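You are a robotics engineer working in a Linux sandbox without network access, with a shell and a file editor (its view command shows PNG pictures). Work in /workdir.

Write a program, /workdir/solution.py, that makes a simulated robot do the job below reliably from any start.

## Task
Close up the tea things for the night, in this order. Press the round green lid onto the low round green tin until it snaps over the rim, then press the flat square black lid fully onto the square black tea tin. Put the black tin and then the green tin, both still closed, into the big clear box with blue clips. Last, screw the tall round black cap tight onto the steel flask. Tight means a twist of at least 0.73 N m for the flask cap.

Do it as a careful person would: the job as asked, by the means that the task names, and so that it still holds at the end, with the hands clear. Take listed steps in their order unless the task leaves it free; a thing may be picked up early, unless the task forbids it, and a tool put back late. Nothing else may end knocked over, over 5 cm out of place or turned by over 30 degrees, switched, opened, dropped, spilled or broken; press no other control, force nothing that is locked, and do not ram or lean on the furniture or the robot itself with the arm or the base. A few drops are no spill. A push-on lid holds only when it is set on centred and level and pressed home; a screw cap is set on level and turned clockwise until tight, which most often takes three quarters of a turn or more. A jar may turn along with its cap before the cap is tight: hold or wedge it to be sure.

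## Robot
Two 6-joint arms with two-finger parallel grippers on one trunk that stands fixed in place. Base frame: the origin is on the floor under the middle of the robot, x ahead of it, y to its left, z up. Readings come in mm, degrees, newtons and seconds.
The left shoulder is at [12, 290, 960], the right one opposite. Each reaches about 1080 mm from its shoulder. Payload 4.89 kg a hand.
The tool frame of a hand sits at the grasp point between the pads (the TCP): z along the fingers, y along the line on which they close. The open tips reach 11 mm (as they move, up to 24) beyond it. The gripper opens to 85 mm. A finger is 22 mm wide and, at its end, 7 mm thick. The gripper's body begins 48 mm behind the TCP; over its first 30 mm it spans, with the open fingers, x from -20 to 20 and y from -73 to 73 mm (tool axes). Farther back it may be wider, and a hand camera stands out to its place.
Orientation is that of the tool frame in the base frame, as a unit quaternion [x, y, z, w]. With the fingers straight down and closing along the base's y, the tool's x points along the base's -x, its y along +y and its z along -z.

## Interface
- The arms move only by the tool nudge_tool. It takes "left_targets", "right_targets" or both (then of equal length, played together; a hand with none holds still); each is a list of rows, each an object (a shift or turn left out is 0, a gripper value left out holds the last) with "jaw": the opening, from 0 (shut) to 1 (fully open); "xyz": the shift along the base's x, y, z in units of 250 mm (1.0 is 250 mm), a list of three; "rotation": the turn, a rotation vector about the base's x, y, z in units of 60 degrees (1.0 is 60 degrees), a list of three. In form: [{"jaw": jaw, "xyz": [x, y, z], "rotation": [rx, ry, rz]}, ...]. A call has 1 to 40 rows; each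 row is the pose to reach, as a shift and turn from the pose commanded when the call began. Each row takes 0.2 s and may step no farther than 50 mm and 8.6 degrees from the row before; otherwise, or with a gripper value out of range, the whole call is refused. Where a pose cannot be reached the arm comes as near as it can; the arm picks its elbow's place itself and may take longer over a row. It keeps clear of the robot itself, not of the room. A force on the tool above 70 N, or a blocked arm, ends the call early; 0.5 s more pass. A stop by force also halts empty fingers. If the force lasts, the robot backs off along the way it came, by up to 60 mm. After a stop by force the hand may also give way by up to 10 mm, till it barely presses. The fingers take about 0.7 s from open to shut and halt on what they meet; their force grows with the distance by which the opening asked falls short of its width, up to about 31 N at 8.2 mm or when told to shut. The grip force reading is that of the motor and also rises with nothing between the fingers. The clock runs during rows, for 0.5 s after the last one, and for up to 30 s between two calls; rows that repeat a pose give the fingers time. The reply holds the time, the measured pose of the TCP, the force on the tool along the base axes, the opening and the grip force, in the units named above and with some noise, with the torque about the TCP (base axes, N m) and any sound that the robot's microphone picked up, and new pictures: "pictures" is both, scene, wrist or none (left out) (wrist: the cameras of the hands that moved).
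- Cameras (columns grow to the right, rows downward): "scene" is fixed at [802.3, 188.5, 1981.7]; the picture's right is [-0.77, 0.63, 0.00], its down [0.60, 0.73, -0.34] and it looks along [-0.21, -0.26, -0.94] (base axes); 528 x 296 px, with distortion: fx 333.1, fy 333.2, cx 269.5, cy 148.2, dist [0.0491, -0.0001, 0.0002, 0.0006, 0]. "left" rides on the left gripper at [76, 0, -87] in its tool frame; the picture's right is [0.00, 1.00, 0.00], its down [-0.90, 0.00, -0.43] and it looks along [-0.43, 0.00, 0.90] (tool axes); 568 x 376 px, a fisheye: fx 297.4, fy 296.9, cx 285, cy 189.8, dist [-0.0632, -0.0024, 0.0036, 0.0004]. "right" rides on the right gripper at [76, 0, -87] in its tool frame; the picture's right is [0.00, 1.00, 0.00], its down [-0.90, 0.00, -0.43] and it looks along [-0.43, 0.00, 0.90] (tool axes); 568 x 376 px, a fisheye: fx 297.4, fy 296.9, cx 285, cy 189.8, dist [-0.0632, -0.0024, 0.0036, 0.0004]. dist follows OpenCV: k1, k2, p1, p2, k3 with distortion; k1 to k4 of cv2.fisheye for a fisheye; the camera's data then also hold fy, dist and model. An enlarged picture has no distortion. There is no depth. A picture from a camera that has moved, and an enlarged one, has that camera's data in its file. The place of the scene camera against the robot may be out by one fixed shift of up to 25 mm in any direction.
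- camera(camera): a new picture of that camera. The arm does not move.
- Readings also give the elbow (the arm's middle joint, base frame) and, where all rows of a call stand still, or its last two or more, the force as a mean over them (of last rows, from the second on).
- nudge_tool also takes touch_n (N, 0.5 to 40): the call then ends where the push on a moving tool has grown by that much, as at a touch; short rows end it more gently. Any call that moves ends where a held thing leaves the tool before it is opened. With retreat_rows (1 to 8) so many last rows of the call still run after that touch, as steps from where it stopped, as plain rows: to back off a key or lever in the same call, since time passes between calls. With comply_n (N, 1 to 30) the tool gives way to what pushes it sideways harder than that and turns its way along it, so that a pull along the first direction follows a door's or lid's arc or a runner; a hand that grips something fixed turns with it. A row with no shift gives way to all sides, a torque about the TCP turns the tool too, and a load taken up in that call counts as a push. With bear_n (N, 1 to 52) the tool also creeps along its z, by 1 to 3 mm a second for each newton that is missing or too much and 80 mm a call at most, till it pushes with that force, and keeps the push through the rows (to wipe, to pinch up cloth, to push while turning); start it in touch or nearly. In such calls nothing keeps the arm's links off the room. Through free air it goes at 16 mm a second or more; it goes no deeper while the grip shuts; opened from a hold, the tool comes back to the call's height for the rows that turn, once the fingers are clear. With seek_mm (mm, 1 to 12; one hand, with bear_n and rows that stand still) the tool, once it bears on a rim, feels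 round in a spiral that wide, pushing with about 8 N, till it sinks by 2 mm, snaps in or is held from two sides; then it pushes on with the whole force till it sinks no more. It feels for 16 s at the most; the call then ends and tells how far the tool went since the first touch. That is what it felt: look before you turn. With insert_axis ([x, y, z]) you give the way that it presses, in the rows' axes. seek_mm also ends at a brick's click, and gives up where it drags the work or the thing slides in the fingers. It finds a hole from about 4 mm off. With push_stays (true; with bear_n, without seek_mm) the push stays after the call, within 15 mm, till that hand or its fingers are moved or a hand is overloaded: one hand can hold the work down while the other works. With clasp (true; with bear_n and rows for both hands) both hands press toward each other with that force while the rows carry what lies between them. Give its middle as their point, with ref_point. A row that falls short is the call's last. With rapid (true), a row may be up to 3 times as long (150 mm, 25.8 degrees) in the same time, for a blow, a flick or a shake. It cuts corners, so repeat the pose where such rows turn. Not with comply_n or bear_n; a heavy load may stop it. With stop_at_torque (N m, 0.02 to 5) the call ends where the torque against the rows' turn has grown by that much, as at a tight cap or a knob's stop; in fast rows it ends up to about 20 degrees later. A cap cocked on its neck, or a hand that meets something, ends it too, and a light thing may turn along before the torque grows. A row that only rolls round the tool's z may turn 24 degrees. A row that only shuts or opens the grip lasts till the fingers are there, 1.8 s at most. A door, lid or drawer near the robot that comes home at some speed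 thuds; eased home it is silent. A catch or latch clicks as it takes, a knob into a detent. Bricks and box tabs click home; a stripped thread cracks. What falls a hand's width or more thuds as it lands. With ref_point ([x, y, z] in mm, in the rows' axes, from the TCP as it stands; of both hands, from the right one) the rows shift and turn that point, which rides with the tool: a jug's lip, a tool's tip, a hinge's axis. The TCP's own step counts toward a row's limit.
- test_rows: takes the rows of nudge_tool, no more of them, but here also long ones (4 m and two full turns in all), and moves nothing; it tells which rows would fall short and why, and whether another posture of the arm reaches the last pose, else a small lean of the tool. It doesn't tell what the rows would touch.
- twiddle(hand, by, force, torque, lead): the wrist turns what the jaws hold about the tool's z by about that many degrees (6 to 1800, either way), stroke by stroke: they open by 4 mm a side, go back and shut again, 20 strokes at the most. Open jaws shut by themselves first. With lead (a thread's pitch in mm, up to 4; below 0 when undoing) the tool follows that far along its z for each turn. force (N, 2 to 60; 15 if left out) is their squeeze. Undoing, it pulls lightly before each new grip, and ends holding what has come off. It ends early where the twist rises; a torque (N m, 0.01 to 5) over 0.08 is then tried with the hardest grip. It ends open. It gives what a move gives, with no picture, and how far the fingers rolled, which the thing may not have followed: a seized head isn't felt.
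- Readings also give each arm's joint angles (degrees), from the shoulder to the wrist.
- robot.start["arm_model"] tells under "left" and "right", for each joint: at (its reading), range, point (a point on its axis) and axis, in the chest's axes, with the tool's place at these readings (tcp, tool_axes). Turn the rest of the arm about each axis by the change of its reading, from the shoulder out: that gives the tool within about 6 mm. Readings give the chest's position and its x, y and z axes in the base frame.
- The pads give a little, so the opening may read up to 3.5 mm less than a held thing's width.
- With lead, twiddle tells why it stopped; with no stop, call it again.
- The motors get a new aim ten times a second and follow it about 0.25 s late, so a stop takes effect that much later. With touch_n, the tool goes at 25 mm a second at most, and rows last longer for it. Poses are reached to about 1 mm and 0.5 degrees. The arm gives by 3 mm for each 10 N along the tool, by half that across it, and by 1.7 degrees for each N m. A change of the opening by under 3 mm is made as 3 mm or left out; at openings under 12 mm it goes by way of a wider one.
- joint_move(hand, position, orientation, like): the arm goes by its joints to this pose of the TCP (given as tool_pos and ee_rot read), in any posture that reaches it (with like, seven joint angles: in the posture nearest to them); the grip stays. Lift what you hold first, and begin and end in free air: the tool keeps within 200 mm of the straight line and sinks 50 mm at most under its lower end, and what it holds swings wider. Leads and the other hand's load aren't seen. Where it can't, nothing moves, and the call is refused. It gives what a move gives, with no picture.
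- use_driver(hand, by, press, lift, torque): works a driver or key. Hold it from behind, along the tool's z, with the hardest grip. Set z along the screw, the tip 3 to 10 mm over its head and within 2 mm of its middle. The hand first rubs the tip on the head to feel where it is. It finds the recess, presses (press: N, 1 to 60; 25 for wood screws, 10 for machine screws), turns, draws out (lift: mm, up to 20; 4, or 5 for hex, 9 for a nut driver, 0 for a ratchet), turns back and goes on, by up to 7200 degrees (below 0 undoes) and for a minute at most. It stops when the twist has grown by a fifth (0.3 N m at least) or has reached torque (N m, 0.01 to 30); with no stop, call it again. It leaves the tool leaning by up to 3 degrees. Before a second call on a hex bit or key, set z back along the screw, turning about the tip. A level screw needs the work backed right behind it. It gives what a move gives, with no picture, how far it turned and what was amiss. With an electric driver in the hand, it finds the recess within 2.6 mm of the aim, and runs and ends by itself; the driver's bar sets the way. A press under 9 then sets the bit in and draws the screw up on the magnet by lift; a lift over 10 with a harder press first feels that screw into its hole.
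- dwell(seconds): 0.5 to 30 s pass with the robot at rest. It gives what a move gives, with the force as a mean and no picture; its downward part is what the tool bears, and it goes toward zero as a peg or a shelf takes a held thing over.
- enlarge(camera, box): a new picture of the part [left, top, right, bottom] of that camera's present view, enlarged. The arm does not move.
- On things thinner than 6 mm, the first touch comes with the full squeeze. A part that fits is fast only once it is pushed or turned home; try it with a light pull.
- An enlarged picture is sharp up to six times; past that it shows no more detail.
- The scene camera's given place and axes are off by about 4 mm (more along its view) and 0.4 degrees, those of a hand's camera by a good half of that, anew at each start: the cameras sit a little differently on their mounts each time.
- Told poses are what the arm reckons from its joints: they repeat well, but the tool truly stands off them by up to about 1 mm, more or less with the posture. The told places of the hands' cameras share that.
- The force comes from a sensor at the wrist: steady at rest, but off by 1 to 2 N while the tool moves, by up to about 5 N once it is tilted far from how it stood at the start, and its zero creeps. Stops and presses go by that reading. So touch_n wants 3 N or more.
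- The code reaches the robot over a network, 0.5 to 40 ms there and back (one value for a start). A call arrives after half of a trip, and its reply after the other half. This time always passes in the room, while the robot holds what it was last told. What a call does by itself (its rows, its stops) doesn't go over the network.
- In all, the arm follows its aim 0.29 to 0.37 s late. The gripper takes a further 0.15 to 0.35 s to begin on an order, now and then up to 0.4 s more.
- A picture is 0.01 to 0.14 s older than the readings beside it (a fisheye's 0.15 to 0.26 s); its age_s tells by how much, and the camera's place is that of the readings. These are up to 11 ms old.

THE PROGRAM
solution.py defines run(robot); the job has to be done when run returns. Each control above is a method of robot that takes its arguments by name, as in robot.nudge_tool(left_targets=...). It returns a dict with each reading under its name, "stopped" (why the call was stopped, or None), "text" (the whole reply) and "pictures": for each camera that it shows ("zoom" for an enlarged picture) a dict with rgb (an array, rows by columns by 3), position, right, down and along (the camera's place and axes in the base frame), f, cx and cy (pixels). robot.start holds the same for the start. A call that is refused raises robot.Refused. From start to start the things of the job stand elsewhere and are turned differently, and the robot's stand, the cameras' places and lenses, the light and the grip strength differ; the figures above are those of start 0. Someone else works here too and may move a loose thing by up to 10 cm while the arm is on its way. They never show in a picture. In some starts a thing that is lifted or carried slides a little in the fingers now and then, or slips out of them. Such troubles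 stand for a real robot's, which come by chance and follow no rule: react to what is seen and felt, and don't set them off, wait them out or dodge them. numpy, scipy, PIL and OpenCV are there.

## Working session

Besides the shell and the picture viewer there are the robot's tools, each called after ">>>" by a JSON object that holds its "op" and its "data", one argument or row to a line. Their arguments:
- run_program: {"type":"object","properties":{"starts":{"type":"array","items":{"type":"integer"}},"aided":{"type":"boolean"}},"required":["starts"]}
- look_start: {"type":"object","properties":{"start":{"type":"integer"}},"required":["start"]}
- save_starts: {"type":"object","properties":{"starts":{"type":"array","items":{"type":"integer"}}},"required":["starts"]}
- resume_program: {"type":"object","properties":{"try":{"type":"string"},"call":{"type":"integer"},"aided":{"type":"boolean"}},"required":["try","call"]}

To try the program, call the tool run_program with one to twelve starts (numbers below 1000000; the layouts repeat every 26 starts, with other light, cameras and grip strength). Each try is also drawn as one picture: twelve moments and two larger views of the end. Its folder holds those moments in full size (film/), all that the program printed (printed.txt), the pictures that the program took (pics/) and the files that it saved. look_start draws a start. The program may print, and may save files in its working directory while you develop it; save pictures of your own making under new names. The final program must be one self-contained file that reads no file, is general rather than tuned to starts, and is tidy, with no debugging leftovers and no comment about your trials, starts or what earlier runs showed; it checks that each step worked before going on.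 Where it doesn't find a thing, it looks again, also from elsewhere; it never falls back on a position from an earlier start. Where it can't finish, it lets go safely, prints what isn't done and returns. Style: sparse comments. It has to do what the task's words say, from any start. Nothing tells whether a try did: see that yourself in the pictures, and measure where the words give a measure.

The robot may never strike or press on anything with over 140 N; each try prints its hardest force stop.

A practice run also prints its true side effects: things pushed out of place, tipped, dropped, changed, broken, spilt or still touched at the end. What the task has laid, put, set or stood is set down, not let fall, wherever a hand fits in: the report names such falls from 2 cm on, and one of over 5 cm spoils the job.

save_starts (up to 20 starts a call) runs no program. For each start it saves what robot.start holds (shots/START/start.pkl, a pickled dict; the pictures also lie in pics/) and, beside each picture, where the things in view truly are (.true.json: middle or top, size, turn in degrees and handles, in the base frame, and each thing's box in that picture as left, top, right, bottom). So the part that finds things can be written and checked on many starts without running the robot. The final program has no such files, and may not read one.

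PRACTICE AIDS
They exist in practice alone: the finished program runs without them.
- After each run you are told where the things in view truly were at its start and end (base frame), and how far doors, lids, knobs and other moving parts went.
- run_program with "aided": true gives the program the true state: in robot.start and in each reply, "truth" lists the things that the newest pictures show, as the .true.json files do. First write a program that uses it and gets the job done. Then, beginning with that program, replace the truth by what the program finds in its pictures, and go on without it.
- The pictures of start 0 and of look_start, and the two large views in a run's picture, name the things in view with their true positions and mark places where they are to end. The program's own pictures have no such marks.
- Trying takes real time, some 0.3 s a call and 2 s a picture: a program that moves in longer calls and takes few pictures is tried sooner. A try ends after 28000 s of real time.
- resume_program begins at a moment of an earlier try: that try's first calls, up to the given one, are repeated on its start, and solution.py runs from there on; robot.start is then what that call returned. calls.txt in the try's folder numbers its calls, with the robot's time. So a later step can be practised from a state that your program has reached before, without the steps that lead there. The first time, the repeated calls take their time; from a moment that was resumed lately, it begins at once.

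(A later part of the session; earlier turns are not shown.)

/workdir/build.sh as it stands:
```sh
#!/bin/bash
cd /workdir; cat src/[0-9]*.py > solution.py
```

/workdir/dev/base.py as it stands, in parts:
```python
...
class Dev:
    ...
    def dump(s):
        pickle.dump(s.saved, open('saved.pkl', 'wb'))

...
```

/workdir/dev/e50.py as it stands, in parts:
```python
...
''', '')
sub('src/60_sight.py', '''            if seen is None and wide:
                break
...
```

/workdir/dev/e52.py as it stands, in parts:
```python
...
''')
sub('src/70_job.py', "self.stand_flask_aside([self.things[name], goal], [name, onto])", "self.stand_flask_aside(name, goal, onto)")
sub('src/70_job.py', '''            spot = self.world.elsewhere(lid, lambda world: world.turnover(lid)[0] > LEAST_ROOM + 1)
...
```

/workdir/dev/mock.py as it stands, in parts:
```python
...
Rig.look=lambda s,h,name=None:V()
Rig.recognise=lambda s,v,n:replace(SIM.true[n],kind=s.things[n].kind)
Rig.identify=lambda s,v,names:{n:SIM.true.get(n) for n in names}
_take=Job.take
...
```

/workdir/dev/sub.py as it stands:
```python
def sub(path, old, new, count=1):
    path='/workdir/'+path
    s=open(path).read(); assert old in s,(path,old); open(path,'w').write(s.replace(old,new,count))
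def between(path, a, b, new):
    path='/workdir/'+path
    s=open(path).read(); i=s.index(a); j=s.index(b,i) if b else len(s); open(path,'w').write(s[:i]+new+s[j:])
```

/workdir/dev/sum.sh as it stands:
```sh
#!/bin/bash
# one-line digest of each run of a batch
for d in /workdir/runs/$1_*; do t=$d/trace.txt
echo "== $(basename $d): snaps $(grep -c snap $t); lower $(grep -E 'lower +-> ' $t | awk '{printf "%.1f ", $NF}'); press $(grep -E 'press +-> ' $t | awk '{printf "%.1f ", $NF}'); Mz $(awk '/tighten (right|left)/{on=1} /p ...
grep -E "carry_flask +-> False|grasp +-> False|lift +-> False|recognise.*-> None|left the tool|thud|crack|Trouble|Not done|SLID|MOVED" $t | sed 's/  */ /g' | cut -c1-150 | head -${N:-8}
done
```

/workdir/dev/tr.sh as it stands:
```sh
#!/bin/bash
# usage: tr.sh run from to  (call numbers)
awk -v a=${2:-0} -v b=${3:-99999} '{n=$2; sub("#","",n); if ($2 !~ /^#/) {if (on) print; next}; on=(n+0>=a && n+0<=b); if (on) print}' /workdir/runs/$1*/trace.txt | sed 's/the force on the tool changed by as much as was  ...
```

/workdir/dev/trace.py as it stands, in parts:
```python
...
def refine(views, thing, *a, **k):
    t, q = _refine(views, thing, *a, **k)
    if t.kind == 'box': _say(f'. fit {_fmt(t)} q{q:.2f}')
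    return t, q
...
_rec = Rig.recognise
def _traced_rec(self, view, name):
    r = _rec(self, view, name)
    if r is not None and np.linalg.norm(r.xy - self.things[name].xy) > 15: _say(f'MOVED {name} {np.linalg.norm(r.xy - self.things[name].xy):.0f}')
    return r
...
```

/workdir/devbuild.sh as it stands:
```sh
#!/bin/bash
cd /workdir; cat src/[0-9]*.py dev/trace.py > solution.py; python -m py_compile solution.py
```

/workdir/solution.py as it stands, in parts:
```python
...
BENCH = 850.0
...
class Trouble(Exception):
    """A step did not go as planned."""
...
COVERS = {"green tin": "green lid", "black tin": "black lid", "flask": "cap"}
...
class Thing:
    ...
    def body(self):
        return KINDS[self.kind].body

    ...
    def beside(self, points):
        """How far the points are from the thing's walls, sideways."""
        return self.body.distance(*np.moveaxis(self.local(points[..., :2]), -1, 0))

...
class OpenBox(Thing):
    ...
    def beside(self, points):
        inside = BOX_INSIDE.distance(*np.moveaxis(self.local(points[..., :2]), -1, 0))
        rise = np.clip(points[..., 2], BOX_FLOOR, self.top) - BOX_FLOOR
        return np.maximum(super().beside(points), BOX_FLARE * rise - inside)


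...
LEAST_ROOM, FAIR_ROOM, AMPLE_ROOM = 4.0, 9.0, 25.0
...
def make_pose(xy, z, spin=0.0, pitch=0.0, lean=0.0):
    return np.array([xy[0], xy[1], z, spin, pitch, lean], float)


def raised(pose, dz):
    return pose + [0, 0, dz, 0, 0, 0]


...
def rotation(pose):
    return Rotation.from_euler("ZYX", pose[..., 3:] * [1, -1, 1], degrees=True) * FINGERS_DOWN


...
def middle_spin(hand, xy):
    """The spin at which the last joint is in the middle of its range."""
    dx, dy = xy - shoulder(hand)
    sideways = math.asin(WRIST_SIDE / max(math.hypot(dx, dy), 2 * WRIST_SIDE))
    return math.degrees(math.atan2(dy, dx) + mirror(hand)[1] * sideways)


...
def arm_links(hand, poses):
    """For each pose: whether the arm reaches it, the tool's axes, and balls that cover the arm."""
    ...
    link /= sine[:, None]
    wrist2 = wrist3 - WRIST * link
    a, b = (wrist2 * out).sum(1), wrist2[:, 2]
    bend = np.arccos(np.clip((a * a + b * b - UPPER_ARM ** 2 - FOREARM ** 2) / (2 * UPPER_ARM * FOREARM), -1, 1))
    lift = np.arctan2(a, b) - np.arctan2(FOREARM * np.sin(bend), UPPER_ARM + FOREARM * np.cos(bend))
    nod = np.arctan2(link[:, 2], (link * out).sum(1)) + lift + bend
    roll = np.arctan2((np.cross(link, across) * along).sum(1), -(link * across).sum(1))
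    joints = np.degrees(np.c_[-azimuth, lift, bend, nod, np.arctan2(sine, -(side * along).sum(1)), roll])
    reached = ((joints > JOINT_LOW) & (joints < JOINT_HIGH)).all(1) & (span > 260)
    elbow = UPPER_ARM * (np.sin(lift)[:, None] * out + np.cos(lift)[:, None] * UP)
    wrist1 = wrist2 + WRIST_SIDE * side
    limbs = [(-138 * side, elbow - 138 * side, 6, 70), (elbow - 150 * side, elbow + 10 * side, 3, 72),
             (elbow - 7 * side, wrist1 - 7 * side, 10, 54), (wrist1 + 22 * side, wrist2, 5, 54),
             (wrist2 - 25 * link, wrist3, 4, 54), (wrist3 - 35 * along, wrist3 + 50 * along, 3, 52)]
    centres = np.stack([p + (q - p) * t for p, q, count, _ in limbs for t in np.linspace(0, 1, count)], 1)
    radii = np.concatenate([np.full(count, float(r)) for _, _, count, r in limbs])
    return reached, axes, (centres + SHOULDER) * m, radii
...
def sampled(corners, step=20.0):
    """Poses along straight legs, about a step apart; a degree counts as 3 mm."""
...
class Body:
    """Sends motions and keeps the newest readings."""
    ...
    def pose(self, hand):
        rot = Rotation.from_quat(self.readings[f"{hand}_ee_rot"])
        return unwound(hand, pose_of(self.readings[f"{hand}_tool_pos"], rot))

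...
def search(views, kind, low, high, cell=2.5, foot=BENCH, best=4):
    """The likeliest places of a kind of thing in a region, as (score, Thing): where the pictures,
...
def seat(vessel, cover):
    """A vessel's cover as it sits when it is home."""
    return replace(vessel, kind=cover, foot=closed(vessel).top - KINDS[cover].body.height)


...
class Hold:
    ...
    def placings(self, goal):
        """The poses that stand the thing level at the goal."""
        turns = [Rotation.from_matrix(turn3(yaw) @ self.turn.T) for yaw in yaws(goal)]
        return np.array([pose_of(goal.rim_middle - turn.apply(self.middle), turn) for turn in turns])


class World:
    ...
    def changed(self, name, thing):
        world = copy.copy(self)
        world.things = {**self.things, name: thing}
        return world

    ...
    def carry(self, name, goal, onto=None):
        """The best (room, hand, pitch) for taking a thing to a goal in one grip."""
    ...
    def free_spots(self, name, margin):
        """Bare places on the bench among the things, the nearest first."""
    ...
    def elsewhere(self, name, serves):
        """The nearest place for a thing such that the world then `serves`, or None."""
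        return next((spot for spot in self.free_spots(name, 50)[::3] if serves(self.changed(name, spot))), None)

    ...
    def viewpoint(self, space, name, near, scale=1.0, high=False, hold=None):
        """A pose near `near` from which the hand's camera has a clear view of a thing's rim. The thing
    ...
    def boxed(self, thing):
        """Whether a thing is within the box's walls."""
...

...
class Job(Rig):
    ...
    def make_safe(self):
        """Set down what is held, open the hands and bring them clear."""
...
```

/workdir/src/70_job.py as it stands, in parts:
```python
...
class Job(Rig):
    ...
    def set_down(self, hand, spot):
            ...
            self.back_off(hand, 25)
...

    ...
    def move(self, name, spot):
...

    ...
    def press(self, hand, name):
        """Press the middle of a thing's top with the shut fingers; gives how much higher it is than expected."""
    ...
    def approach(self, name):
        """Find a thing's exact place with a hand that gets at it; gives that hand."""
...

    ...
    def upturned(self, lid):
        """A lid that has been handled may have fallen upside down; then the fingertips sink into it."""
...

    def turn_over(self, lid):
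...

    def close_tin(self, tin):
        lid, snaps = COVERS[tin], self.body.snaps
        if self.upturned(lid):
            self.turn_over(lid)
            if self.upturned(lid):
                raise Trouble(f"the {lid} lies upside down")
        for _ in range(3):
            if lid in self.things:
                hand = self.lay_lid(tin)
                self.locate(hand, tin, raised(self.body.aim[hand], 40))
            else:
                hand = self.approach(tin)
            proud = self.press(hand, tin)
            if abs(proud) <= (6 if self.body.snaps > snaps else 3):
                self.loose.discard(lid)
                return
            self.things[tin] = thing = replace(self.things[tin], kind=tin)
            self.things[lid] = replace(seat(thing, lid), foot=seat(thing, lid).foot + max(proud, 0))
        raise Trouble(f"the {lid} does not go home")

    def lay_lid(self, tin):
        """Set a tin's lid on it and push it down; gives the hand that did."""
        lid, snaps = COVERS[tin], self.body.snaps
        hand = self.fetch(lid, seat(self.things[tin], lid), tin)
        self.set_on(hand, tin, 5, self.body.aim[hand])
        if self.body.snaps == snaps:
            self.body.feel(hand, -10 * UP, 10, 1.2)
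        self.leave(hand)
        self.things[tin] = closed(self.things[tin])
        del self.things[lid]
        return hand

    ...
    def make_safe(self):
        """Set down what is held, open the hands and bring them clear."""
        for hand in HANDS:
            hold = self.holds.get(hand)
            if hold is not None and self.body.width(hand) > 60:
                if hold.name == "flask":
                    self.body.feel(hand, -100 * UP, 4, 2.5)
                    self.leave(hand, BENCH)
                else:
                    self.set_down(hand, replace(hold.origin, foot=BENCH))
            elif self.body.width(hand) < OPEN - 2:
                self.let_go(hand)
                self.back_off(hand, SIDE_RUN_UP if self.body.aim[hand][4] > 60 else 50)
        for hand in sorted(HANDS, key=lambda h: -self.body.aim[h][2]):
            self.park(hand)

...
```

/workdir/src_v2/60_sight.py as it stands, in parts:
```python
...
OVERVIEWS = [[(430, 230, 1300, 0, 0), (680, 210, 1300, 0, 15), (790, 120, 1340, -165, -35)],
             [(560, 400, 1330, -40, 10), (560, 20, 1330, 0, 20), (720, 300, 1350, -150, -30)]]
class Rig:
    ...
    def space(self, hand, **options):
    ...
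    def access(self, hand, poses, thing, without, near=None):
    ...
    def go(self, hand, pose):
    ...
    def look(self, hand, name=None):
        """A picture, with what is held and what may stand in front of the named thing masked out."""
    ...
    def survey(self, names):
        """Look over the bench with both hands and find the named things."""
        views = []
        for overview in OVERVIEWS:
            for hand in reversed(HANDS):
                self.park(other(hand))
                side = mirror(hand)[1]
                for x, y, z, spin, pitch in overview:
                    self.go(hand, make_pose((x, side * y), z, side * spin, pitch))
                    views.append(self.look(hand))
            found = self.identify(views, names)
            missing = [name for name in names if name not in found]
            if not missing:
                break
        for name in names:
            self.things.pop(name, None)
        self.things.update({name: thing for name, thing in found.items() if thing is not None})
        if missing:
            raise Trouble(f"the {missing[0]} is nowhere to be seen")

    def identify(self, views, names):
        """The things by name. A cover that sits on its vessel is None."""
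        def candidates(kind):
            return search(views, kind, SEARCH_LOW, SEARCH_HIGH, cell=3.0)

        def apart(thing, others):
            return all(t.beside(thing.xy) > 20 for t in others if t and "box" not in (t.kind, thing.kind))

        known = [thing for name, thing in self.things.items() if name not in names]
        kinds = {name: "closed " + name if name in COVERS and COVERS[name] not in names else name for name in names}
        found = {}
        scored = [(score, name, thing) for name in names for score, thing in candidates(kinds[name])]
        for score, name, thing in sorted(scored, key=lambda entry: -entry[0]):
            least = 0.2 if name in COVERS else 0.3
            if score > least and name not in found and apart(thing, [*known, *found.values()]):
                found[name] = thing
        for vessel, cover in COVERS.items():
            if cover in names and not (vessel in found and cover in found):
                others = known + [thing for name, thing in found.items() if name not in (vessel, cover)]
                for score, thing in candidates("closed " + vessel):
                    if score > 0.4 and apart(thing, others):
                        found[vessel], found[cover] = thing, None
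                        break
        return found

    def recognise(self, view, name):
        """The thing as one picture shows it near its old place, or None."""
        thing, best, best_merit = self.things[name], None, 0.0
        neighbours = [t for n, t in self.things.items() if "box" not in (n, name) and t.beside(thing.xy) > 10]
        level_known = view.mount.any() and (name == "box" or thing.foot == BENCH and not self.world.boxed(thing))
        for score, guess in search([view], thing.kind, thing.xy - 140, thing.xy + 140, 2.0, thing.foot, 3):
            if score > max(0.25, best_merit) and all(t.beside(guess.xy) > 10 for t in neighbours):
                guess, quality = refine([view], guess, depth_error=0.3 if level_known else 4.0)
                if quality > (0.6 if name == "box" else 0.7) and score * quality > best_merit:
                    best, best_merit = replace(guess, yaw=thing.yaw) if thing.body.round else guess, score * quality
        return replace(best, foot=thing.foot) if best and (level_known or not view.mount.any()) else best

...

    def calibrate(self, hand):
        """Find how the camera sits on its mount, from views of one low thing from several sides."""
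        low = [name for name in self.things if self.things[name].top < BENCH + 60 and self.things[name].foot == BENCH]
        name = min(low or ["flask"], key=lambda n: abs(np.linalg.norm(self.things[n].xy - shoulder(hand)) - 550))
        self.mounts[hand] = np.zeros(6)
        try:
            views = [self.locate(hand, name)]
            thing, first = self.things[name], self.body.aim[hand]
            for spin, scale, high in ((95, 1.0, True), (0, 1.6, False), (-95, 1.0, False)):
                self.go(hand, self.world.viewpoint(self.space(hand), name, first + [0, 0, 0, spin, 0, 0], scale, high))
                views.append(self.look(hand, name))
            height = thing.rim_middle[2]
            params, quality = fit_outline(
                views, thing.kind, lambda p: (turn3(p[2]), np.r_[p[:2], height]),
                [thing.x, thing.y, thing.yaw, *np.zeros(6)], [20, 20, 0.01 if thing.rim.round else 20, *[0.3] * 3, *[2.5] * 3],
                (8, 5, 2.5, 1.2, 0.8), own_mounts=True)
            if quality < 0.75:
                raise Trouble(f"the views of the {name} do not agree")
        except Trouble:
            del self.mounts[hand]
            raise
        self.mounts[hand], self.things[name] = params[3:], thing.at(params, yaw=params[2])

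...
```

```bash
cd /workdir/dev; cat > e53.py <<'EOF'
from sub import sub, between
between('src/70_job.py', '    def close_tin(self', '    def lay_lid(self', '''    def close_tin(self, tin):
        lid, snaps = COVERS[tin], self.body.snaps
        for _ in range(3):
            if self.upturned(lid):
                self.turn_over(lid)
                continue
            if lid in self.things:
                hand = self.lay_lid(tin)
                self.locate(hand, tin, raised(self.body.aim[hand], 40))
            else:
                hand = self.approach(tin)
            proud = self.press(hand, tin)
            if abs(proud) <= (6 if self.body.snaps > snaps else 3):
                self.loose.discard(lid)
                return
            self.take_lid_off(tin, max(proud, 0))
        raise Trouble(f"the {lid} does not go home")

    def take_lid_off(self, tin, proud):
        """Lay a lid that sits crooked back on the bench, where it comes to lie level."""
        lid, self.things[tin] = COVERS[tin], replace(self.things[tin], kind=tin)
        home = seat(self.things[tin], lid)
        self.things[lid] = replace(home, foot=home.foot + proud)
        self.move(lid, self.world.elsewhere(lid, lambda world: world.carry(lid, home, tin)[0] >= 2 * FAIR_ROOM))

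''')
sub('src/70_job.py', '''                else:
                    self.set_down(hand, replace(hold.origin, foot=BENCH))
''', '''                else:
                    origin = replace(hold.origin, foot=BENCH)
                    spots = [origin] + self.world.changed(hold.name, origin).free_spots(hold.name, 45)[:40]
                    roomy = [self.world.access(hand, hold.placings(s), s, [])[0] >= LEAST_ROOM for s in spots]
                    self.set_down(hand, spots[np.argmax(roomy)])
''')
sub('src/60_sight.py', '''        for overview in OVERVIEWS:
''', '''        for overview, least_closed in zip(OVERVIEWS, (0.4, 0.25)):
''')
sub('src/60_sight.py', 'found = self.identify(views, names)', 'found = self.identify(views, names, least_closed)')
sub('src/60_sight.py', 'def identify(self, views, names):', 'def identify(self, views, names, least_closed):')
sub('src/60_sight.py', 'if score > 0.4 and apart', 'if score > least_closed and apart')
between('src/60_sight.py', '    def recognise(self', '    def calibrate(self', '''    def recognise(self, view, name, just_seen=False):
        """The thing as one picture shows it near its old place, or None. Where it has `just_seen` its
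        place from elsewhere, a poorer fit will do."""
        thing, best, best_merit = self.things[name], None, 0.0
        neighbours = [t for n, t in self.things.items() if "box" not in (n, name) and t.beside(thing.xy) > 10]
        level_known = view.mount.any() and (name == "box" or thing.foot == BENCH and not self.world.boxed(thing))
        for score, guess in search([view], thing.kind, thing.xy - 140, thing.xy + 140, 2.0, thing.foot, 3):
            if score > max(0.25, best_merit) and all(t.beside(guess.xy) > 10 for t in neighbours):
                guess, quality = refine([view], guess, depth_error=0.3 if level_known else 4.0)
                expected = just_seen and np.linalg.norm(guess.xy - thing.xy) < 12
                if quality > (0.5 if expected else 0.6 if name == "box" else 0.7) and score * quality > best_merit:
                    best, best_merit = replace(guess, yaw=thing.yaw) if thing.body.round else guess, score * quality
        return replace(best, foot=thing.foot) if best and (level_known or not view.mount.any()) else best

    def locate(self, hand, name, near=None):
        """Find a thing's exact place from close by; if it is gone, look from farther off and another side."""
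        if hand not in self.mounts:
            self.calibrate(hand)
        thing, wide, just_seen = self.things[name], False, False
        if near is None:
            near = make_pose(thing.xy, thing.top + 80, middle_spin(hand, thing.xy))
        for _ in range(5):
            aside = near + [*(self.things[name].xy - thing.xy), 0, 0, 0, 0]
            self.go(hand, self.world.viewpoint(self.space(hand), name, aside, 1 + wide, hold=self.holds.get(hand)))
            view = self.look(hand, name)
            seen = self.recognise(view, name, just_seen)
            if seen is None and wide:
                break
            if seen is None:
                near = make_pose(near, near[2], near[3] + 70)
            else:
                shift, self.things[name] = np.linalg.norm(seen.xy - self.things[name].xy), seen
                if shift < 25 and not wide:
                    return view
            wide, just_seen = seen is None, seen is not None
        raise Trouble(f"the {name} is not where it was seen")

''')
sub('src/60_sight.py', '''Where it has `just_seen` its
        place from elsewhere, a poorer fit will do.''', '''If it was `just_seen` there
        from elsewhere, a poorer fit will do.''')
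sub('dev/trace.py', '''def _traced_rec(self, view, name):
    r = _rec(self, view, name)''', '''def _traced_rec(self, view, name, *a):
    r = _rec(self, view, name, *a)''')
sub('dev/mock.py', 'Rig.recognise=lambda s,v,n:', 'Rig.recognise=lambda s,v,n,*a:')
sub('dev/mock.py', 'Rig.identify=lambda s,v,names:', 'Rig.identify=lambda s,v,names,*a:')
EOF
python e53.py; export OMP_NUM_THREADS=1; python mock.py 3,12 | cut -c1-200; cd ..; ./devbuild.sh; cat dev/h_paths.py >> solution.py; python -m py_compile solution.py && echo built
```

```text
3 ok  greenlid:l0 blacklid:l0 blacktin:l24 greentin:r0 flask:l374 cap:r0 flask:l374 24.5m 8s 
12 ok  greenlid:l0 blacklid:l0 blacktin:l12 greentin:r-12 flask:l138 cap:r0 flask:l138 23.5m 8s 
built
```

>>> {"op": "run_program", "data": {
  "starts": [12,14,25],
  "aided": true
}}

```text
start 12: the program ran to its end; ended at 853 s after 441 calls; force stops 0; side effects: none; picture: runs/028_start12/film.png
truly, at the start (base frame, mm): matcha tin middle [491.0, 392.0, 872.0], turned 97.0 degrees; tea tin middle [861.0, 323.0, 906.0], turned 145.0 degrees; clip box middle [746.0, -200.0, 900.0], turned -90.0 degrees; steel flask middle [710.0, 145.0, 990.0], turned -98.0 degrees
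truly, at the end (base frame, mm): matcha tin middle [758.0, -223.0, 883.0], turned 82.0 degrees; tea tin middle [663.0, -154.0, 910.0], turned 90.0 degrees; clip box middle [746.0, -200.0, 900.0], turned -90.0 degrees; steel flask middle [711.0, 147.0, 990.0], turned -107.0 degrees
truly, parts that move: right box clip turns from 0 (shut) to 198 (open) degrees: 196.7 at the start, 196.7 to 196.7 on the way, 196.7 at the end; left box clip turns from 0 (shut) to 198 (open) degrees: 196.7 at the start, 196.7 to 196.7 on the way, 196.7 at the end; middle bench drawer slides from 0 (shut) to 340 (open) mm: 0 at the start, 0 to 0 on the way, 0 at the end; left bench drawer slides from 0 (shut) to 340 (open) mm: 0 at the start, 0 to 0 on the way, 0 at the end
[853s #441] Done.
[853s #441] cpu 39s pictures 67

start 14: the program ran to its end; ended at 831 s after 427 calls; force stops 0; side effects: none; picture: runs/028_start14/film.png
truly, at the start (base frame, mm): matcha tin middle [434.0, 247.0, 872.0], turned 174.0 degrees; tea tin middle [848.0, 342.0, 906.0], turned -10.0 degrees; clip box middle [696.0, -250.0, 900.0], turned -90.0 degrees; steel flask middle [643.0, 230.0, 990.0], turned -151.0 degrees
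truly, at the end (base frame, mm): tea tin middle [610.0, -207.0, 910.0], turned 90.0 degrees; clip box middle [696.0, -250.0, 900.0], turned -90.0 degrees; steel flask middle [644.0, 229.0, 990.0], turned -160.0 degrees
truly, parts that move: left box clip turns from 0 (shut) to 198 (open) degrees: 196.7 at the start, 196.7 to 196.7 on the way, 196.7 at the end; right box clip turns from 0 (shut) to 198 (open) degrees: 196.7 at the start, 196.7 to 196.7 on the way, 196.7 at the end; middle bench drawer slides from 0 (shut) to 340 (open) mm: 0 at the start, 0 to 0 on the way, 0 at the end; left bench drawer slides from 0 (shut) to 340 (open) mm: 0 at the start, 0 to 0 on the way, 0 at the end
[831s #427] Done.
[831s #427] cpu 41s pictures 66

start 25: the program ran to its end; ended at 664 s after 350 calls; force stops 0; side effects: flask was pushed out of place; picture: runs/028_start25/film.png
truly, at the start (base frame, mm): matcha tin middle [409.0, 319.0, 872.0], turned -172.0 degrees; tea tin middle [812.0, 380.0, 906.0], turned -131.0 degrees; clip box middle [696.0, -300.0, 900.0], turned -90.0 degrees; steel flask middle [874.0, 235.0, 990.0], turned -89.0 degrees
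truly, at the end (base frame, mm): matcha tin middle [707.0, -324.0, 883.0], turned -127.0 degrees; tea tin middle [610.0, -254.0, 910.0], turned 180.0 degrees; clip box middle [696.0, -300.0, 900.0], turned -90.0 degrees; steel flask middle [480.0, 320.0, 990.0], turned -59.0 degrees
truly, parts that move: left box clip turns from 0 (shut) to 198 (open) degrees: 196.7 at the start, 196.7 to 196.7 on the way, 196.7 at the end; right box clip turns from 0 (shut) to 198 (open) degrees: 196.7 at the start, 196.7 to 196.7 on the way, 196.7 at the end; middle bench drawer slides from 0 (shut) to 340 (open) mm: 0 at the start, 0 to 0 on the way, 0 at the end; left bench drawer slides from 0 (shut) to 340 (open) mm: 0 at the start, 0 to 0 on the way, 0 at the end
[660s #347] Trouble: the left arm fell short.
[661s #348] Trouble: the left arm fell short.
[662s #349] Trouble: the left arm fell short.
[664s #350] The hands may not be clear: the left arm fell short.
[664s #350] Not done: screwing the cap onto the flask, putting the flask back.
[664s #350] cpu 44s pictures 56
```

```bash
cd /workdir; dev/sum.sh 028; W=260 dev/tr.sh 028_start25 300 351; tail -n 8 runs/028_start25/calls.txt | cut -c1-600
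```

```text
== 028_start12: snaps 2; lower 8.8 8.1 1.1 14.9 7.8 15.0 14.8 15.1 14.9 1.6 0.3 7.3 2.4 ; press 7.2 0.0 -0.3 10.5 -0.1 1.3 ; Mz 1.08
 150.0 #73 recognise View green tin False -> None
 283.8 #151 recognise View black tin False -> None
== 028_start14: snaps 2; lower 7.6 3.4 0.8 15.5 9.1 16.1 15.5 15.7 2.1 0.9 7.1 5.0 ; press 6.5 0.5 0.1 10.8 0.7 1.4 ; Mz 1.08
 146.3 #73 recognise View green tin False -> None
 280.0 #155 recognise View black tin False -> None
== 028_start25: snaps 2; lower 8.8 6.1 0.9 15.0 8.7 1.5 0.7 7.2 ; press 7.1 -0.3 -0.5 9.1 -0.2 -0.1 ; Mz 
 296.8 #162 recognise View black tin False -> None
 313.4 #173 recognise View black lid False -> None
Trouble: the left arm fell short.
Trouble: the left arm fell short.
Trouble: the left arm fell short.
Not done: screwing the cap onto the flask, putting the flask back.
 592.9 #304 . left [797.6, 240.6, 1044.7, -0.3, 76.0, 0.4] w85.1 g0.1 F[3.6, 2.5, 1.4] Mz-0.38 
 594.5 #305 . left [797.4, 240.6, 1044.7, 0.0, 76.0, 0.0] w77.6 g37.4 F[3.3, 2.7, 1.1] Mz-0.41 
 594.5 #305 grasp -> True
 594.5 #305 capping (left) (right) -> (left,right,flask(480.0,320.0,y0.0,f850.0),None)
 594.5 #305 move_flask left flask(480.0,320.0,y0.0,f850.0)
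 594.5 #305 carry_flask left [478.3, 319.0, 1045.0, 30.0, 76.0, 0.0]
 601.9 #306 weight left -> -1.30
 601.9 #306 lift left flask 18
 603.5 #307 lift -> True
 604.6 #308 weight left -> 3.26
 607.2 #310 weight left -> 3.23
 609.9 #312 weight left -> 2.95
 612.5 #314 weight left -> 3.24
 615.1 #316 weight left -> 3.54
 617.8 #318 weight left -> 3.32
 620.4 #320 weight left -> 3.51
 623.0 #322 weight left -> 3.60
 625.6 #324 weight left -> 3.83
 628.3 #326 weight left -> 3.60
 630.9 #328 weight left -> 3.81
 633.5 #330 weight left -> 3.96
 636.2 #332 weight left -> 3.97
 638.8 #334 weight left -> 3.87
 641.4 #336 weight left -> 4.04
 644.1 #338 weight left -> 4.00
 646.7 #340 weight left -> 4.31
 649.4 #341 . left [477.9, 318.8, 1045.0, 29.6, 75.8, 0.4] w77.6 g36.9 F[4.7, 2.6, -3.6] Mz-0.05 row 11: TOUCH
 649.4 #341 renew_grip left
 651.0 #342 . left [477.8, 318.9, 1045.0, 29.7, 75.8, 0.5] w85.1 g0.1 F[4.9, 2.4, 0.6] Mz-0.01 
 654.1 #344 . left [477.7, 319.0, 1045.0, 29.9, 76.0, 0.4] w77.6 g37.0 F[5.4, 3.1, 2.6] Mz-0.07 
 654.1 #344 carry_flask -> True
 654.1 #344 release_flask left
 655.7 #345 . left [477.7, 318.9, 1045.1, 29.7, 75.9, 0.3] w85.1 g0.0 F[4.8, 2.2, 0.0] Mz0.0 
 658.1 #346 hold_flask right
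Trouble: the left arm fell short.
 660.0 #347 make_safe 
Trouble: the left arm fell short.
 661.1 #348 make_safe 
Trouble: the left arm fell short.
 662.3 #349 make_safe 
The hands may not be clear: the left arm fell short.
Not done: screwing the cap onto the flask, putting the flask back.
cpu 44s pictures 56
343 652.5 s nudge_tool
344 654.1 s nudge_tool
345 655.7 s nudge_tool
346 658.1 s nudge_tool
347 660.0 s nudge_tool
348 661.1 s nudge_tool
349 662.3 s nudge_tool
350 663.5 s nudge_tool
```

View /workdir/runs/028_start25/film.png

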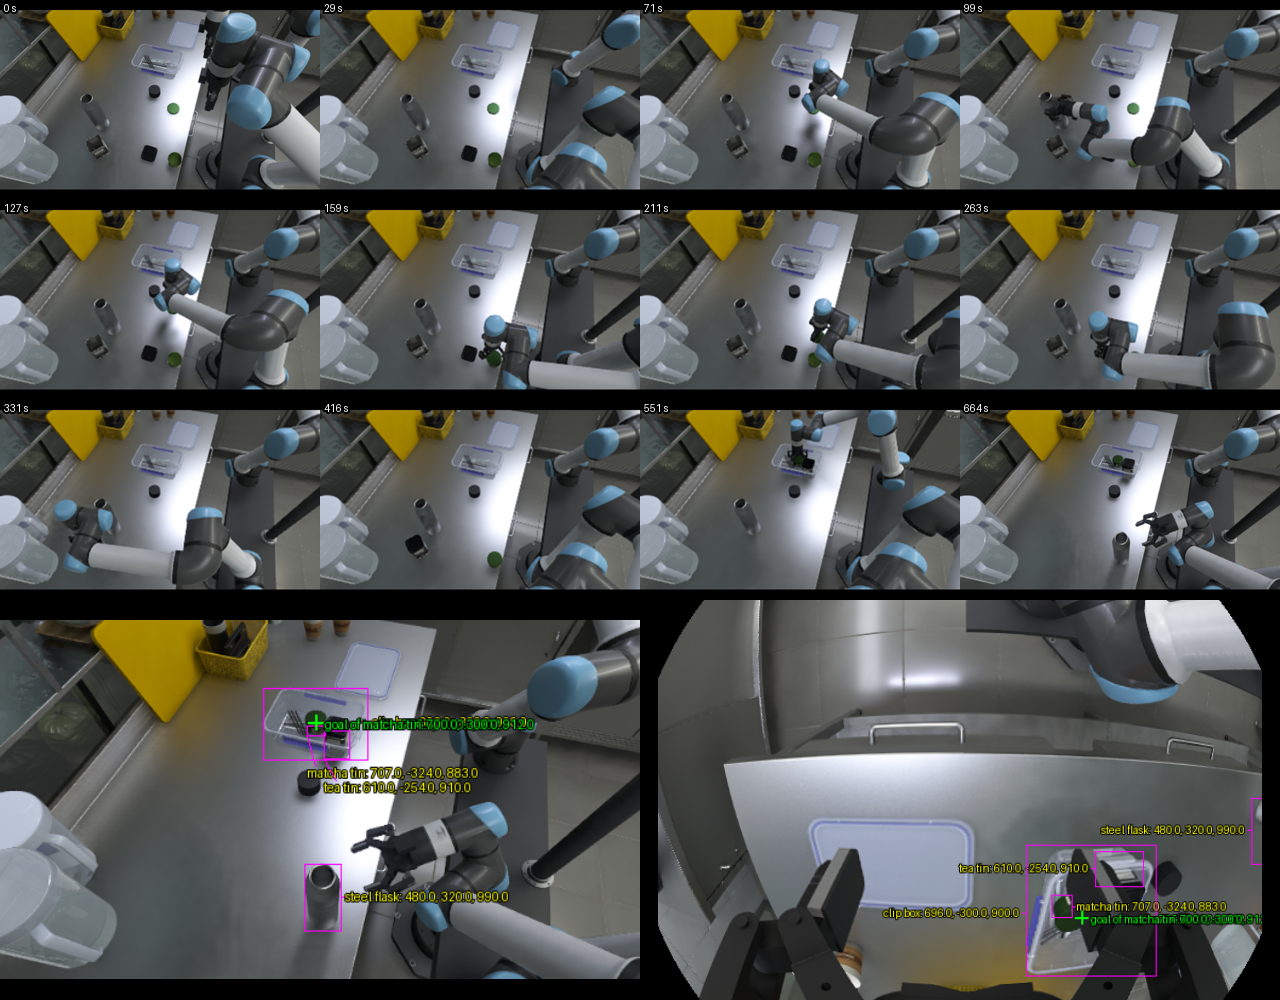

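```bash
cd /workdir; ./build.sh; cat >> solution.py <<'EOF'

def run(robot):
    np.set_printoptions(precision=0, suppress=True, linewidth=200)
    body = Body(robot)
    print('pose', body.pose('left'), robot.start['left_joint angles'])
    print(robot.start['text'][:1500])
    a = body.aim['left']
    def test(p):
        origin, back = a[:3], rotation(a).inv()
        rows = [{"xyz": ((p[:3] - origin) / 250).tolist(), "rotation": ((rotation(p) * back).as_rotvec(degrees=True) / 60).tolist()}]
        print(p, arm_links('left', p[None])[0], robot.test_rows(left_targets=rows)['text'][:420].replace('\n', ' '))
    for p in ([0, 0, 40, 0, 0, 0], [0, 0, 100, 0, 0, 0], [0, 0, 200, 0, 0, 0], [40, 0, 100, 0, 0, 0], [0, 0, 100, 0, -20, 0], [0, 0, 100, 20, 0, 0], [0, 0, 100, -20, 0, 0]):
        test(a + np.array(p, float))
EOF
python -m py_compile solution.py
```

```text
(no output)
```

>>> {"op": "resume_program", "data": {
  "try": "028_start25",
  "call": 347
}}

```text
start 25: the program ran to its end; ended at 660 s after 7 calls; force stops 0; side effects: flask was pushed out of place; picture: runs/029_start25/film.png
truly, at the start (base frame, mm): matcha tin middle [409.0, 319.0, 872.0], turned -172.0 degrees; tea tin middle [812.0, 380.0, 906.0], turned -131.0 degrees; clip box middle [696.0, -300.0, 900.0], turned -90.0 degrees; steel flask middle [874.0, 235.0, 990.0], turned -89.0 degrees
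truly, at the end (base frame, mm): matcha tin middle [707.0, -324.0, 883.0], turned -127.0 degrees; tea tin middle [610.0, -254.0, 910.0], turned 180.0 degrees; clip box middle [696.0, -300.0, 900.0], turned -90.0 degrees; steel flask middle [480.0, 320.0, 990.0], turned -59.0 degrees
truly, parts that move: left box clip turns from 0 (shut) to 198 (open) degrees: 196.7 at the start, 196.7 to 196.7 on the way, 196.7 at the end; right box clip turns from 0 (shut) to 198 (open) degrees: 196.7 at the start, 196.7 to 196.7 on the way, 196.7 at the end; middle bench drawer slides from 0 (shut) to 340 (open) mm: 0 at the start, 0 to 0 on the way, 0 at the end; left bench drawer slides from 0 (shut) to 340 (open) mm: 0 at the start, 0 to 0 on the way, 0 at the end
pose [ 404.  271. 1105.   31.   71.    1.] [35.4, -9.5, 0.0, 143.5, 182.8, 150.8, 37.1]
t: 660.0
left_tool_pos: [403.8, 271.0, 1104.8]
left_ee_rot: [-0.221, 0.782, 0.161, 0.56]
left_ft_force: [4.7, 2.0, -0.5]
left_moment: [-0.01, 0.16, 0.02]
left_grip_width: 85.1
left_finger_force: 0.1
left_joint angles: [35.4, -9.5, 0.0, 143.5, 182.8, 150.8, 37.1]
left_elbow: [-1.0, 455.0, 1379.0]
left hand out of reach, approached as far as the arm can: row 5 (row 5: the arm would meet the robot's body; short by 9.0 mm and 4.0 degrees)
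right_tool_pos: [300.0, -559.8, 1250.3]
right_ee_rot: [-0.002, 1.0, 0.003, 0.002]
right_ft_force: [0.3, -0.9, 0.3]
right_moment: [0.12, 0.04, 0.01]
right_grip_width: 85.1
right_finger_force: 0.0
right_joint angles: [-59.4, -30.0, 0.0, 95.2, 65.0, 89.7, -59.6]
right_elbow: [-42.0, -233.0, 1328.0]
left joints allow a turn about the tool's z of: [120.0, 0.0]
chest position: [-0.1, -0.1, 960.0]
chest axes: [[1.0, 0.0, 0.0], [0.0, 1.0, 0.0001], [0.0, -0.0001, 1.0]]
[ 404.  271. 1145.   31.   71.    1.] [ True] left hand would fall short: row 1 (row 1: the arm would meet the robot's body; short by 32.0 mm and 0.0 degrees; no clear posture reaches the last pose from here; it does with the tool turned by [-4.0, -3.0, -14.0] degrees about the base axes)
[ 404.  271. 1205.   31.   71.    1.] [ True] left hand would fall short: row 1 (row 1: the arm would meet the robot's body; short by 92.0 mm and 0.0 degrees; no clear posture reaches the last pose from here; it does with the tool turned by [-4.0, -3.0, -14.0] degrees about the base axes)
[ 404.  271. 1305.   31.   71.    1.] [ True] left hand would fall short: row 1 (row 1: the arm would meet the robot's body; short by 192.0 mm and 0.0 degrees; no clear posture reaches the last pose from here; it does with the tool turned by [-4.0, -3.0, -14.0] degrees about the base axes)
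[ 444.  271. 1205.   31.   71.    1.] [ True] every row is in reach
[ 404.  271. 1205.   31.   51.    1.] [ True] left hand would fall short: row 1 (row 1: the arm would meet the robot's body; short by 99.0 mm and 19.0 degrees; another posture of the arm reaches the last pose)
[ 404.  271. 1205.   51.   71.    1.] [False] left hand would fall short: row 1 (row 1: the arm would meet the robot's body; short by 100.0 mm and 20.0 degrees; no clear posture reaches the last pose from here; it does with the tool turned by [-12.0, 9.0, 0.0] degrees about the base axes)
[ 404.  271. 1205.   11.   71.    1.] [False] every row is in reach
```

```bash
cd /workdir; ./build.sh; sed -i 's/^    reached = ((joints > JOINT_LOW)/    globals()["JOINTS"] = joints\n&/' solution.py; cat >> solution.py <<'EOF'

def run(robot):
    import pickle, re
    job = Job(robot); job.make_safe(); body = job.body
    a = body.aim['left']; r = np.random.default_rng(1); data = []
    origin, back = a[:3], rotation(a).inv()
    for trial in range(700):
        corners = [a]
        while len(corners) < 4:
            ps = np.c_[r.uniform([280, -350, 870], [1050, 650, 1400], (300, 3)), r.uniform(-200, 200, 300), r.uniform(-60, 80, 300), np.zeros(300)]
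            ok = arm_links('left', ps)[0]; J = JOINTS
            edge = (J[:, 4] > 135) | (J[:, 4] < 45) | (J[:, 2] > 135) | (J[:, 3] > 230) | (J[:, 3] < -25)
            for p in ps[ok & (edge | (len(corners) == 1))][:20]:
                if arm_links('left', sampled([corners[-1], p], 10))[0].all():
                    corners.append(p); break
            else:
                corners = [a]
        poses = sampled(corners, 45)[1:41]
        rows = [{"xyz": ((p[:3] - origin) / 250).tolist(), "rotation": ((rotation(p) * back).as_rotvec(degrees=True) / 60).tolist()} for p in poses]
        try: text = robot.test_rows(left_targets=rows)['text']
        except robot.Refused as e: text = 'REFUSED ' + str(e)
        arm_links('left', poses)
        data.append((poses, JOINTS.copy(), text))
    pickle.dump(data, open('reach.pkl', 'wb'))
    print(sum('every row' in d[2] for d in data), len(data))
EOF
python -m py_compile solution.py
```

```text
(no output)
```

>>> {"op": "run_program", "data": {
  "starts": [25],
  "aided": true
}}

```text
start 25: the program ran to its end; ended at 26 s after 702 calls; force stops 0; side effects: none; picture: runs/030_start25/film.png
truly, at the start (base frame, mm): matcha tin middle [409.0, 319.0, 872.0], turned -172.0 degrees; tea tin middle [812.0, 380.0, 906.0], turned -131.0 degrees; clip box middle [696.0, -300.0, 900.0], turned -90.0 degrees; steel flask middle [874.0, 235.0, 990.0], turned -89.0 degrees
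truly, at the end (base frame, mm): matcha tin middle [409.0, 319.0, 872.0], turned -172.0 degrees; tea tin middle [812.0, 380.0, 906.0], turned -131.0 degrees; clip box middle [696.0, -300.0, 900.0], turned -90.0 degrees; steel flask middle [874.0, 235.0, 990.0], turned -89.0 degrees
559 700
```

```bash
cd /workdir/dev; cat > t33.py <<'EOF'
import pickle,re,numpy as np,collections
np.set_printoptions(precision=0,suppress=True,linewidth=200)
D=pickle.load(open('/workdir/runs/030_start25/reach.pkl','rb'))
good=[];bad=[];why=collections.Counter()
for poses,J,t in D:
    if 'every row' in t: good+=list(np.c_[poses,J]); continue
    m=re.search(r'\(row (\d+): ([^;]*);',t)
    if not m: why[t[:80]]+=1; continue
    k=min(int(m[1]),int(re.search(r'rows? (\d+)',t)[1]))-1; why[m[2]]+=1
    good+=list(np.c_[poses,J][:k]); bad.append((m[2],np.r_[poses[k],J[k]]))
print(why); good=np.array(good); print(len(good))
pickle.dump((good,bad),open('reach2.pkl','wb'))
for w,b in sorted(bad,key=lambda e:(e[0],e[1][10]))[::2]: print(w[:34],b[:5],b[6:])
EOF
python t33.py
```

```text
Counter({"the arm would meet the robot's body": 94, 'the arm would meet the other arm': 26, 'joint 6 at its end (1 is at the shoulder)': 20, 'joint 3 at its end (1 is at the shoulder)': 1})
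25025
joint 3 at its end (1 is at the sh [ 589.  -97. 1290. -184.  -35.] [  40.   22.   56.  107.  110. -149.]
joint 6 at its end (1 is at the sh [487. 505. 924. 180. -32.] [-41. -10. 148. 163.  70. 144.]
joint 6 at its end (1 is at the sh [ 759.  538. 1204.  188.  -42.] [-24.   9.  90. 139.  79. 167.]
joint 6 at its end (1 is at the sh [ 586.   53.  960. -183.    5.] [  22.   25.   85.  105.   88. -161.]
joint 6 at its end (1 is at the sh [ 729.   10. 1140. -183.  -11.] [  23.   35.   47.   93.   94. -161.]
joint 6 at its end (1 is at the sh [ 417.  561. 1271.  194.   19.] [-37.  -3.  71.  51.  97. 158.]
joint 6 at its end (1 is at the sh [ 439.   91.  959. -181.  -24.] [  31.    1.  127.  150.  102. -152.]
joint 6 at its end (1 is at the sh [ 807.   -1.  935. -186.  -48.] [  24.   45.   82.  173.  104. -167.]
joint 6 at its end (1 is at the sh [ 527. -122.  969. -182.  -33.] [  46.   27.   95.  148.  112. -141.]
joint 6 at its end (1 is at the sh [ 289.   93. 1250. -182.  -45.] [  55.  -25.  111.  117.  124. -137.]
joint 6 at its end (1 is at the sh [ 311.  -18.  937. -189.  -53.] [  63.   17.  134.  189.  130. -140.]
the arm would meet the other arm [ 350. -227. 1159. -164.  -35.] [  66.   28.   61.   94.  125. -100.]
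the arm would meet the other arm [ 345. -121. 1046.   57.   45.] [ 63.  31.  68.  73. 127. 129.]
the arm would meet the other arm [ 374. -133. 1220.   -1.   48.] [ 63.  10.  87. 125. 131.  51.]
the arm would meet the other arm [ 360.  -16. 1089. -157.  -43.] [  58.    5.  104.  117.  132. -101.]
the arm would meet the other arm [ 319. -191. 1014. -126.  -55.] [ 70.  46.  50.  57. 133. -40.]
the arm would meet the other arm [ 330.  -71. 1043.   11.   48.] [ 66.  11. 109. 135. 137.  70.]
the arm would meet the other arm [ 413. -160. 1092. -139.  -50.] [ 63.  34.  62.  80. 138. -69.]
the arm would meet the other arm [ 428. -182. 1104.   -4.   64.] [ 63.  26.  95. 168. 140.  36.]
the arm would meet the other arm [ 391.  -63. 1107. -159.  -53.] [  61.   13.   98.  121.  142. -103.]
the arm would meet the other arm [ 400. -122.  876.   58.   75.] [ 64.  57.  57.  51. 145. 157.]
the arm would meet the other arm [ 385. -135. 1180.   46.   64.] [ 66.  36.  48.  47. 147. 132.]
the arm would meet the other arm [ 349.   95. 1216.   57.   73.] [ 58.  11.  81.  36. 150. 149.]
the arm would meet the other arm [ 346.  -70. 1262.   -3.   77.] [ 68.   7. 106. 175. 151.  25.]
the arm would meet the robot's bod [ 803.  137. 1187.   52.   58.] [ 26.  38.  54. 110. 146.  68.]
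the arm would meet the robot's bod [ 507.   97. 1172.   37.   58.] [ 43.   5. 101. 122. 147.  71.]
the arm would meet the robot's bod [ 552.  143. 1241.   38.   60.] [ 36.   4.  96. 124. 147.  61.]
the arm would meet the robot's bod [ 733.   34. 1029.   41.   60.] [ 35.  41.  75. 139. 147.  63.]
the arm would meet the robot's bod [ 481.  -15. 1259.   27.   59.] [ 53.  10.  82. 109. 147.  71.]
the arm would meet the robot's bod [ 578.  562. 1090.   87.   59.] [ -8.   8. 112. 137. 147.  70.]
the arm would meet the robot's bod [ 633.  142. 1115.   35.   66.] [ 32.  20. 103. 165. 147.  43.]
the arm would meet the robot's bod [ 408.  518. 1072.   76.   63.] [ -5. -15. 143. 160. 147.  54.]
the arm would meet the robot's bod [ 919.  404. 1040.   61.   67.] [  6.  52.  61. 155. 148.  43.]
the arm would meet the robot's bod [539.  13. 989.  32.  59.] [ 47.  27. 104. 149. 148.  69.]
the arm would meet the robot's bod [ 426.   41. 1126.   29.   58.] [ 54.   5. 108. 125. 148.  76.]
the arm would meet the robot's bod [733. -41. 963.  44.  58.] [ 39.  51.  62. 124. 148.  78.]
the arm would meet the robot's bod [ 838.  439. 1201.   76.   59.] [  4.  36.  54. 107. 148.  71.]
the arm would meet the robot's bod [896. 426. 922.  63.  66.] [  4.  57.  69. 166. 148.  45.]
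the arm would meet the robot's bod [ 489.  438. 1073.   74.   59.] [  7.  -5. 127. 136. 148.  74.]
the arm would meet the robot's bod [ 897.  367. 1260.   67.   61.] [  8.  46.  32. 104. 148.  61.]
the arm would meet the robot's bod [929. 311. 968.  71.  59.] [ 12.  60.  44. 116. 148.  76.]
the arm would meet the robot's bod [ 889.  370. 1018. -109.  -60.] [   8.   49.   59.  126.  148. -110.]
the arm would meet the robot's bod [ 560.   82. 1097.   43.   59.] [ 41.  17.  98. 125. 148.  78.]
the arm would meet the robot's bod [ 420.  326. 1094.   56.   59.] [ 26. -15. 132. 130. 148.  74.]
the arm would meet the robot's bod [ 766. -195.  995.   24.   65.] [ 45.  68.  34. 138. 149.  49.]
the arm would meet the robot's bod [ 573.  147. 1090.   39.   63.] [ 35.  14. 110. 152. 149.  58.]
the arm would meet the robot's bod [ 420.   82. 1055.   38.   59.] [ 52.   7. 114. 121. 149.  90.]
the arm would meet the robot's bod [ 435.  337. 1171.   59.   60.] [ 24. -18. 122. 117. 149.  75.]
the arm would meet the robot's bod [ 759.  454. 1121.   65.   68.] [  3.  28.  91. 161. 150.  44.]
the arm would meet the robot's bod [ 389.   51. 1142.   11.   69.] [ 57.   1. 124. 169. 150.  42.]
the arm would meet the robot's bod [734. 507. 966.  86.  60.] [ -1.  35.  92. 136. 150.  80.]
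the arm would meet the robot's bod [ 620. -203. 1156.   25.   62.] [ 53.  46.  47. 114. 150.  66.]
the arm would meet the robot's bod [ 637.  318. 1222.   62.   62.] [ 17.   9.  92. 119. 150.  69.]
the arm would meet the robot's bod [ 888.  553. 1292.   76.   66.] [ -4.  45.  35. 114. 150.  51.]
the arm would meet the robot's bod [814. 532. 992.  81.  63.] [ -3.  43.  79. 144. 150.  65.]
the arm would meet the robot's bod [ 774.  318. 1339.   57.   67.] [ 14.  24.  62. 123. 150.  49.]
the arm would meet the robot's bod [ 441.  144. 1106.   35.   62.] [ 45.  -1. 121. 137. 151.  70.]
the arm would meet the robot's bod [702. 336. 905.  66.  62.] [ 14.  38. 102. 158. 151.  71.]
the arm would meet the robot's bod [350. -96. 870.  16.  61.] [ 68.  37. 110. 158. 151.  78.]
the arm would meet the robot's bod [ 513.  382. 1359.   71.   61.] [ 15.  -7.  86.  87. 151.  80.]
the arm would meet the robot's bod [883. 438. 982.  70.  66.] [  4.  52.  68. 152. 151.  54.]
the arm would meet the robot's bod [ 582.  549. 1381.   86.   63.] [ -6.   2.  77.  98. 151.  69.]
the arm would meet the robot's bod [ 902.  303. 1036.   55.   72.] [ 13.  54.  62. 166. 152.  37.]
the arm would meet the robot's bod [ 581. -124. 1044.   33.   63.] [ 52.  40.  72. 120. 152.  81.]
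the arm would meet the robot's bod [ 403.  103. 1229.   32.   63.] [ 53.  -6. 105. 110. 153.  78.]
the arm would meet the robot's bod [ 445.  136. 1379.   40.   63.] [ 46.  -3.  80.  84. 153.  82.]
the arm would meet the robot's bod [ 420.  298. 1214.   58.   63.] [ 31. -17. 114.  99. 153.  87.]
the arm would meet the robot's bod [ 464.  152. 1203.   42.   64.] [ 43.  -3. 106. 113. 154.  80.]
the arm would meet the robot's bod [627. 129. 986.  56.  64.] [ 35.  31.  96. 126. 154.  91.]
the arm would meet the robot's bod [ 282.  174. 1258.   21.   65.] [ 63. -27. 117. 104. 154.  75.]
the arm would meet the robot's bod [ 684.    5. 1055.   50.   65.] [ 40.  40.  69. 110. 155.  89.]
```

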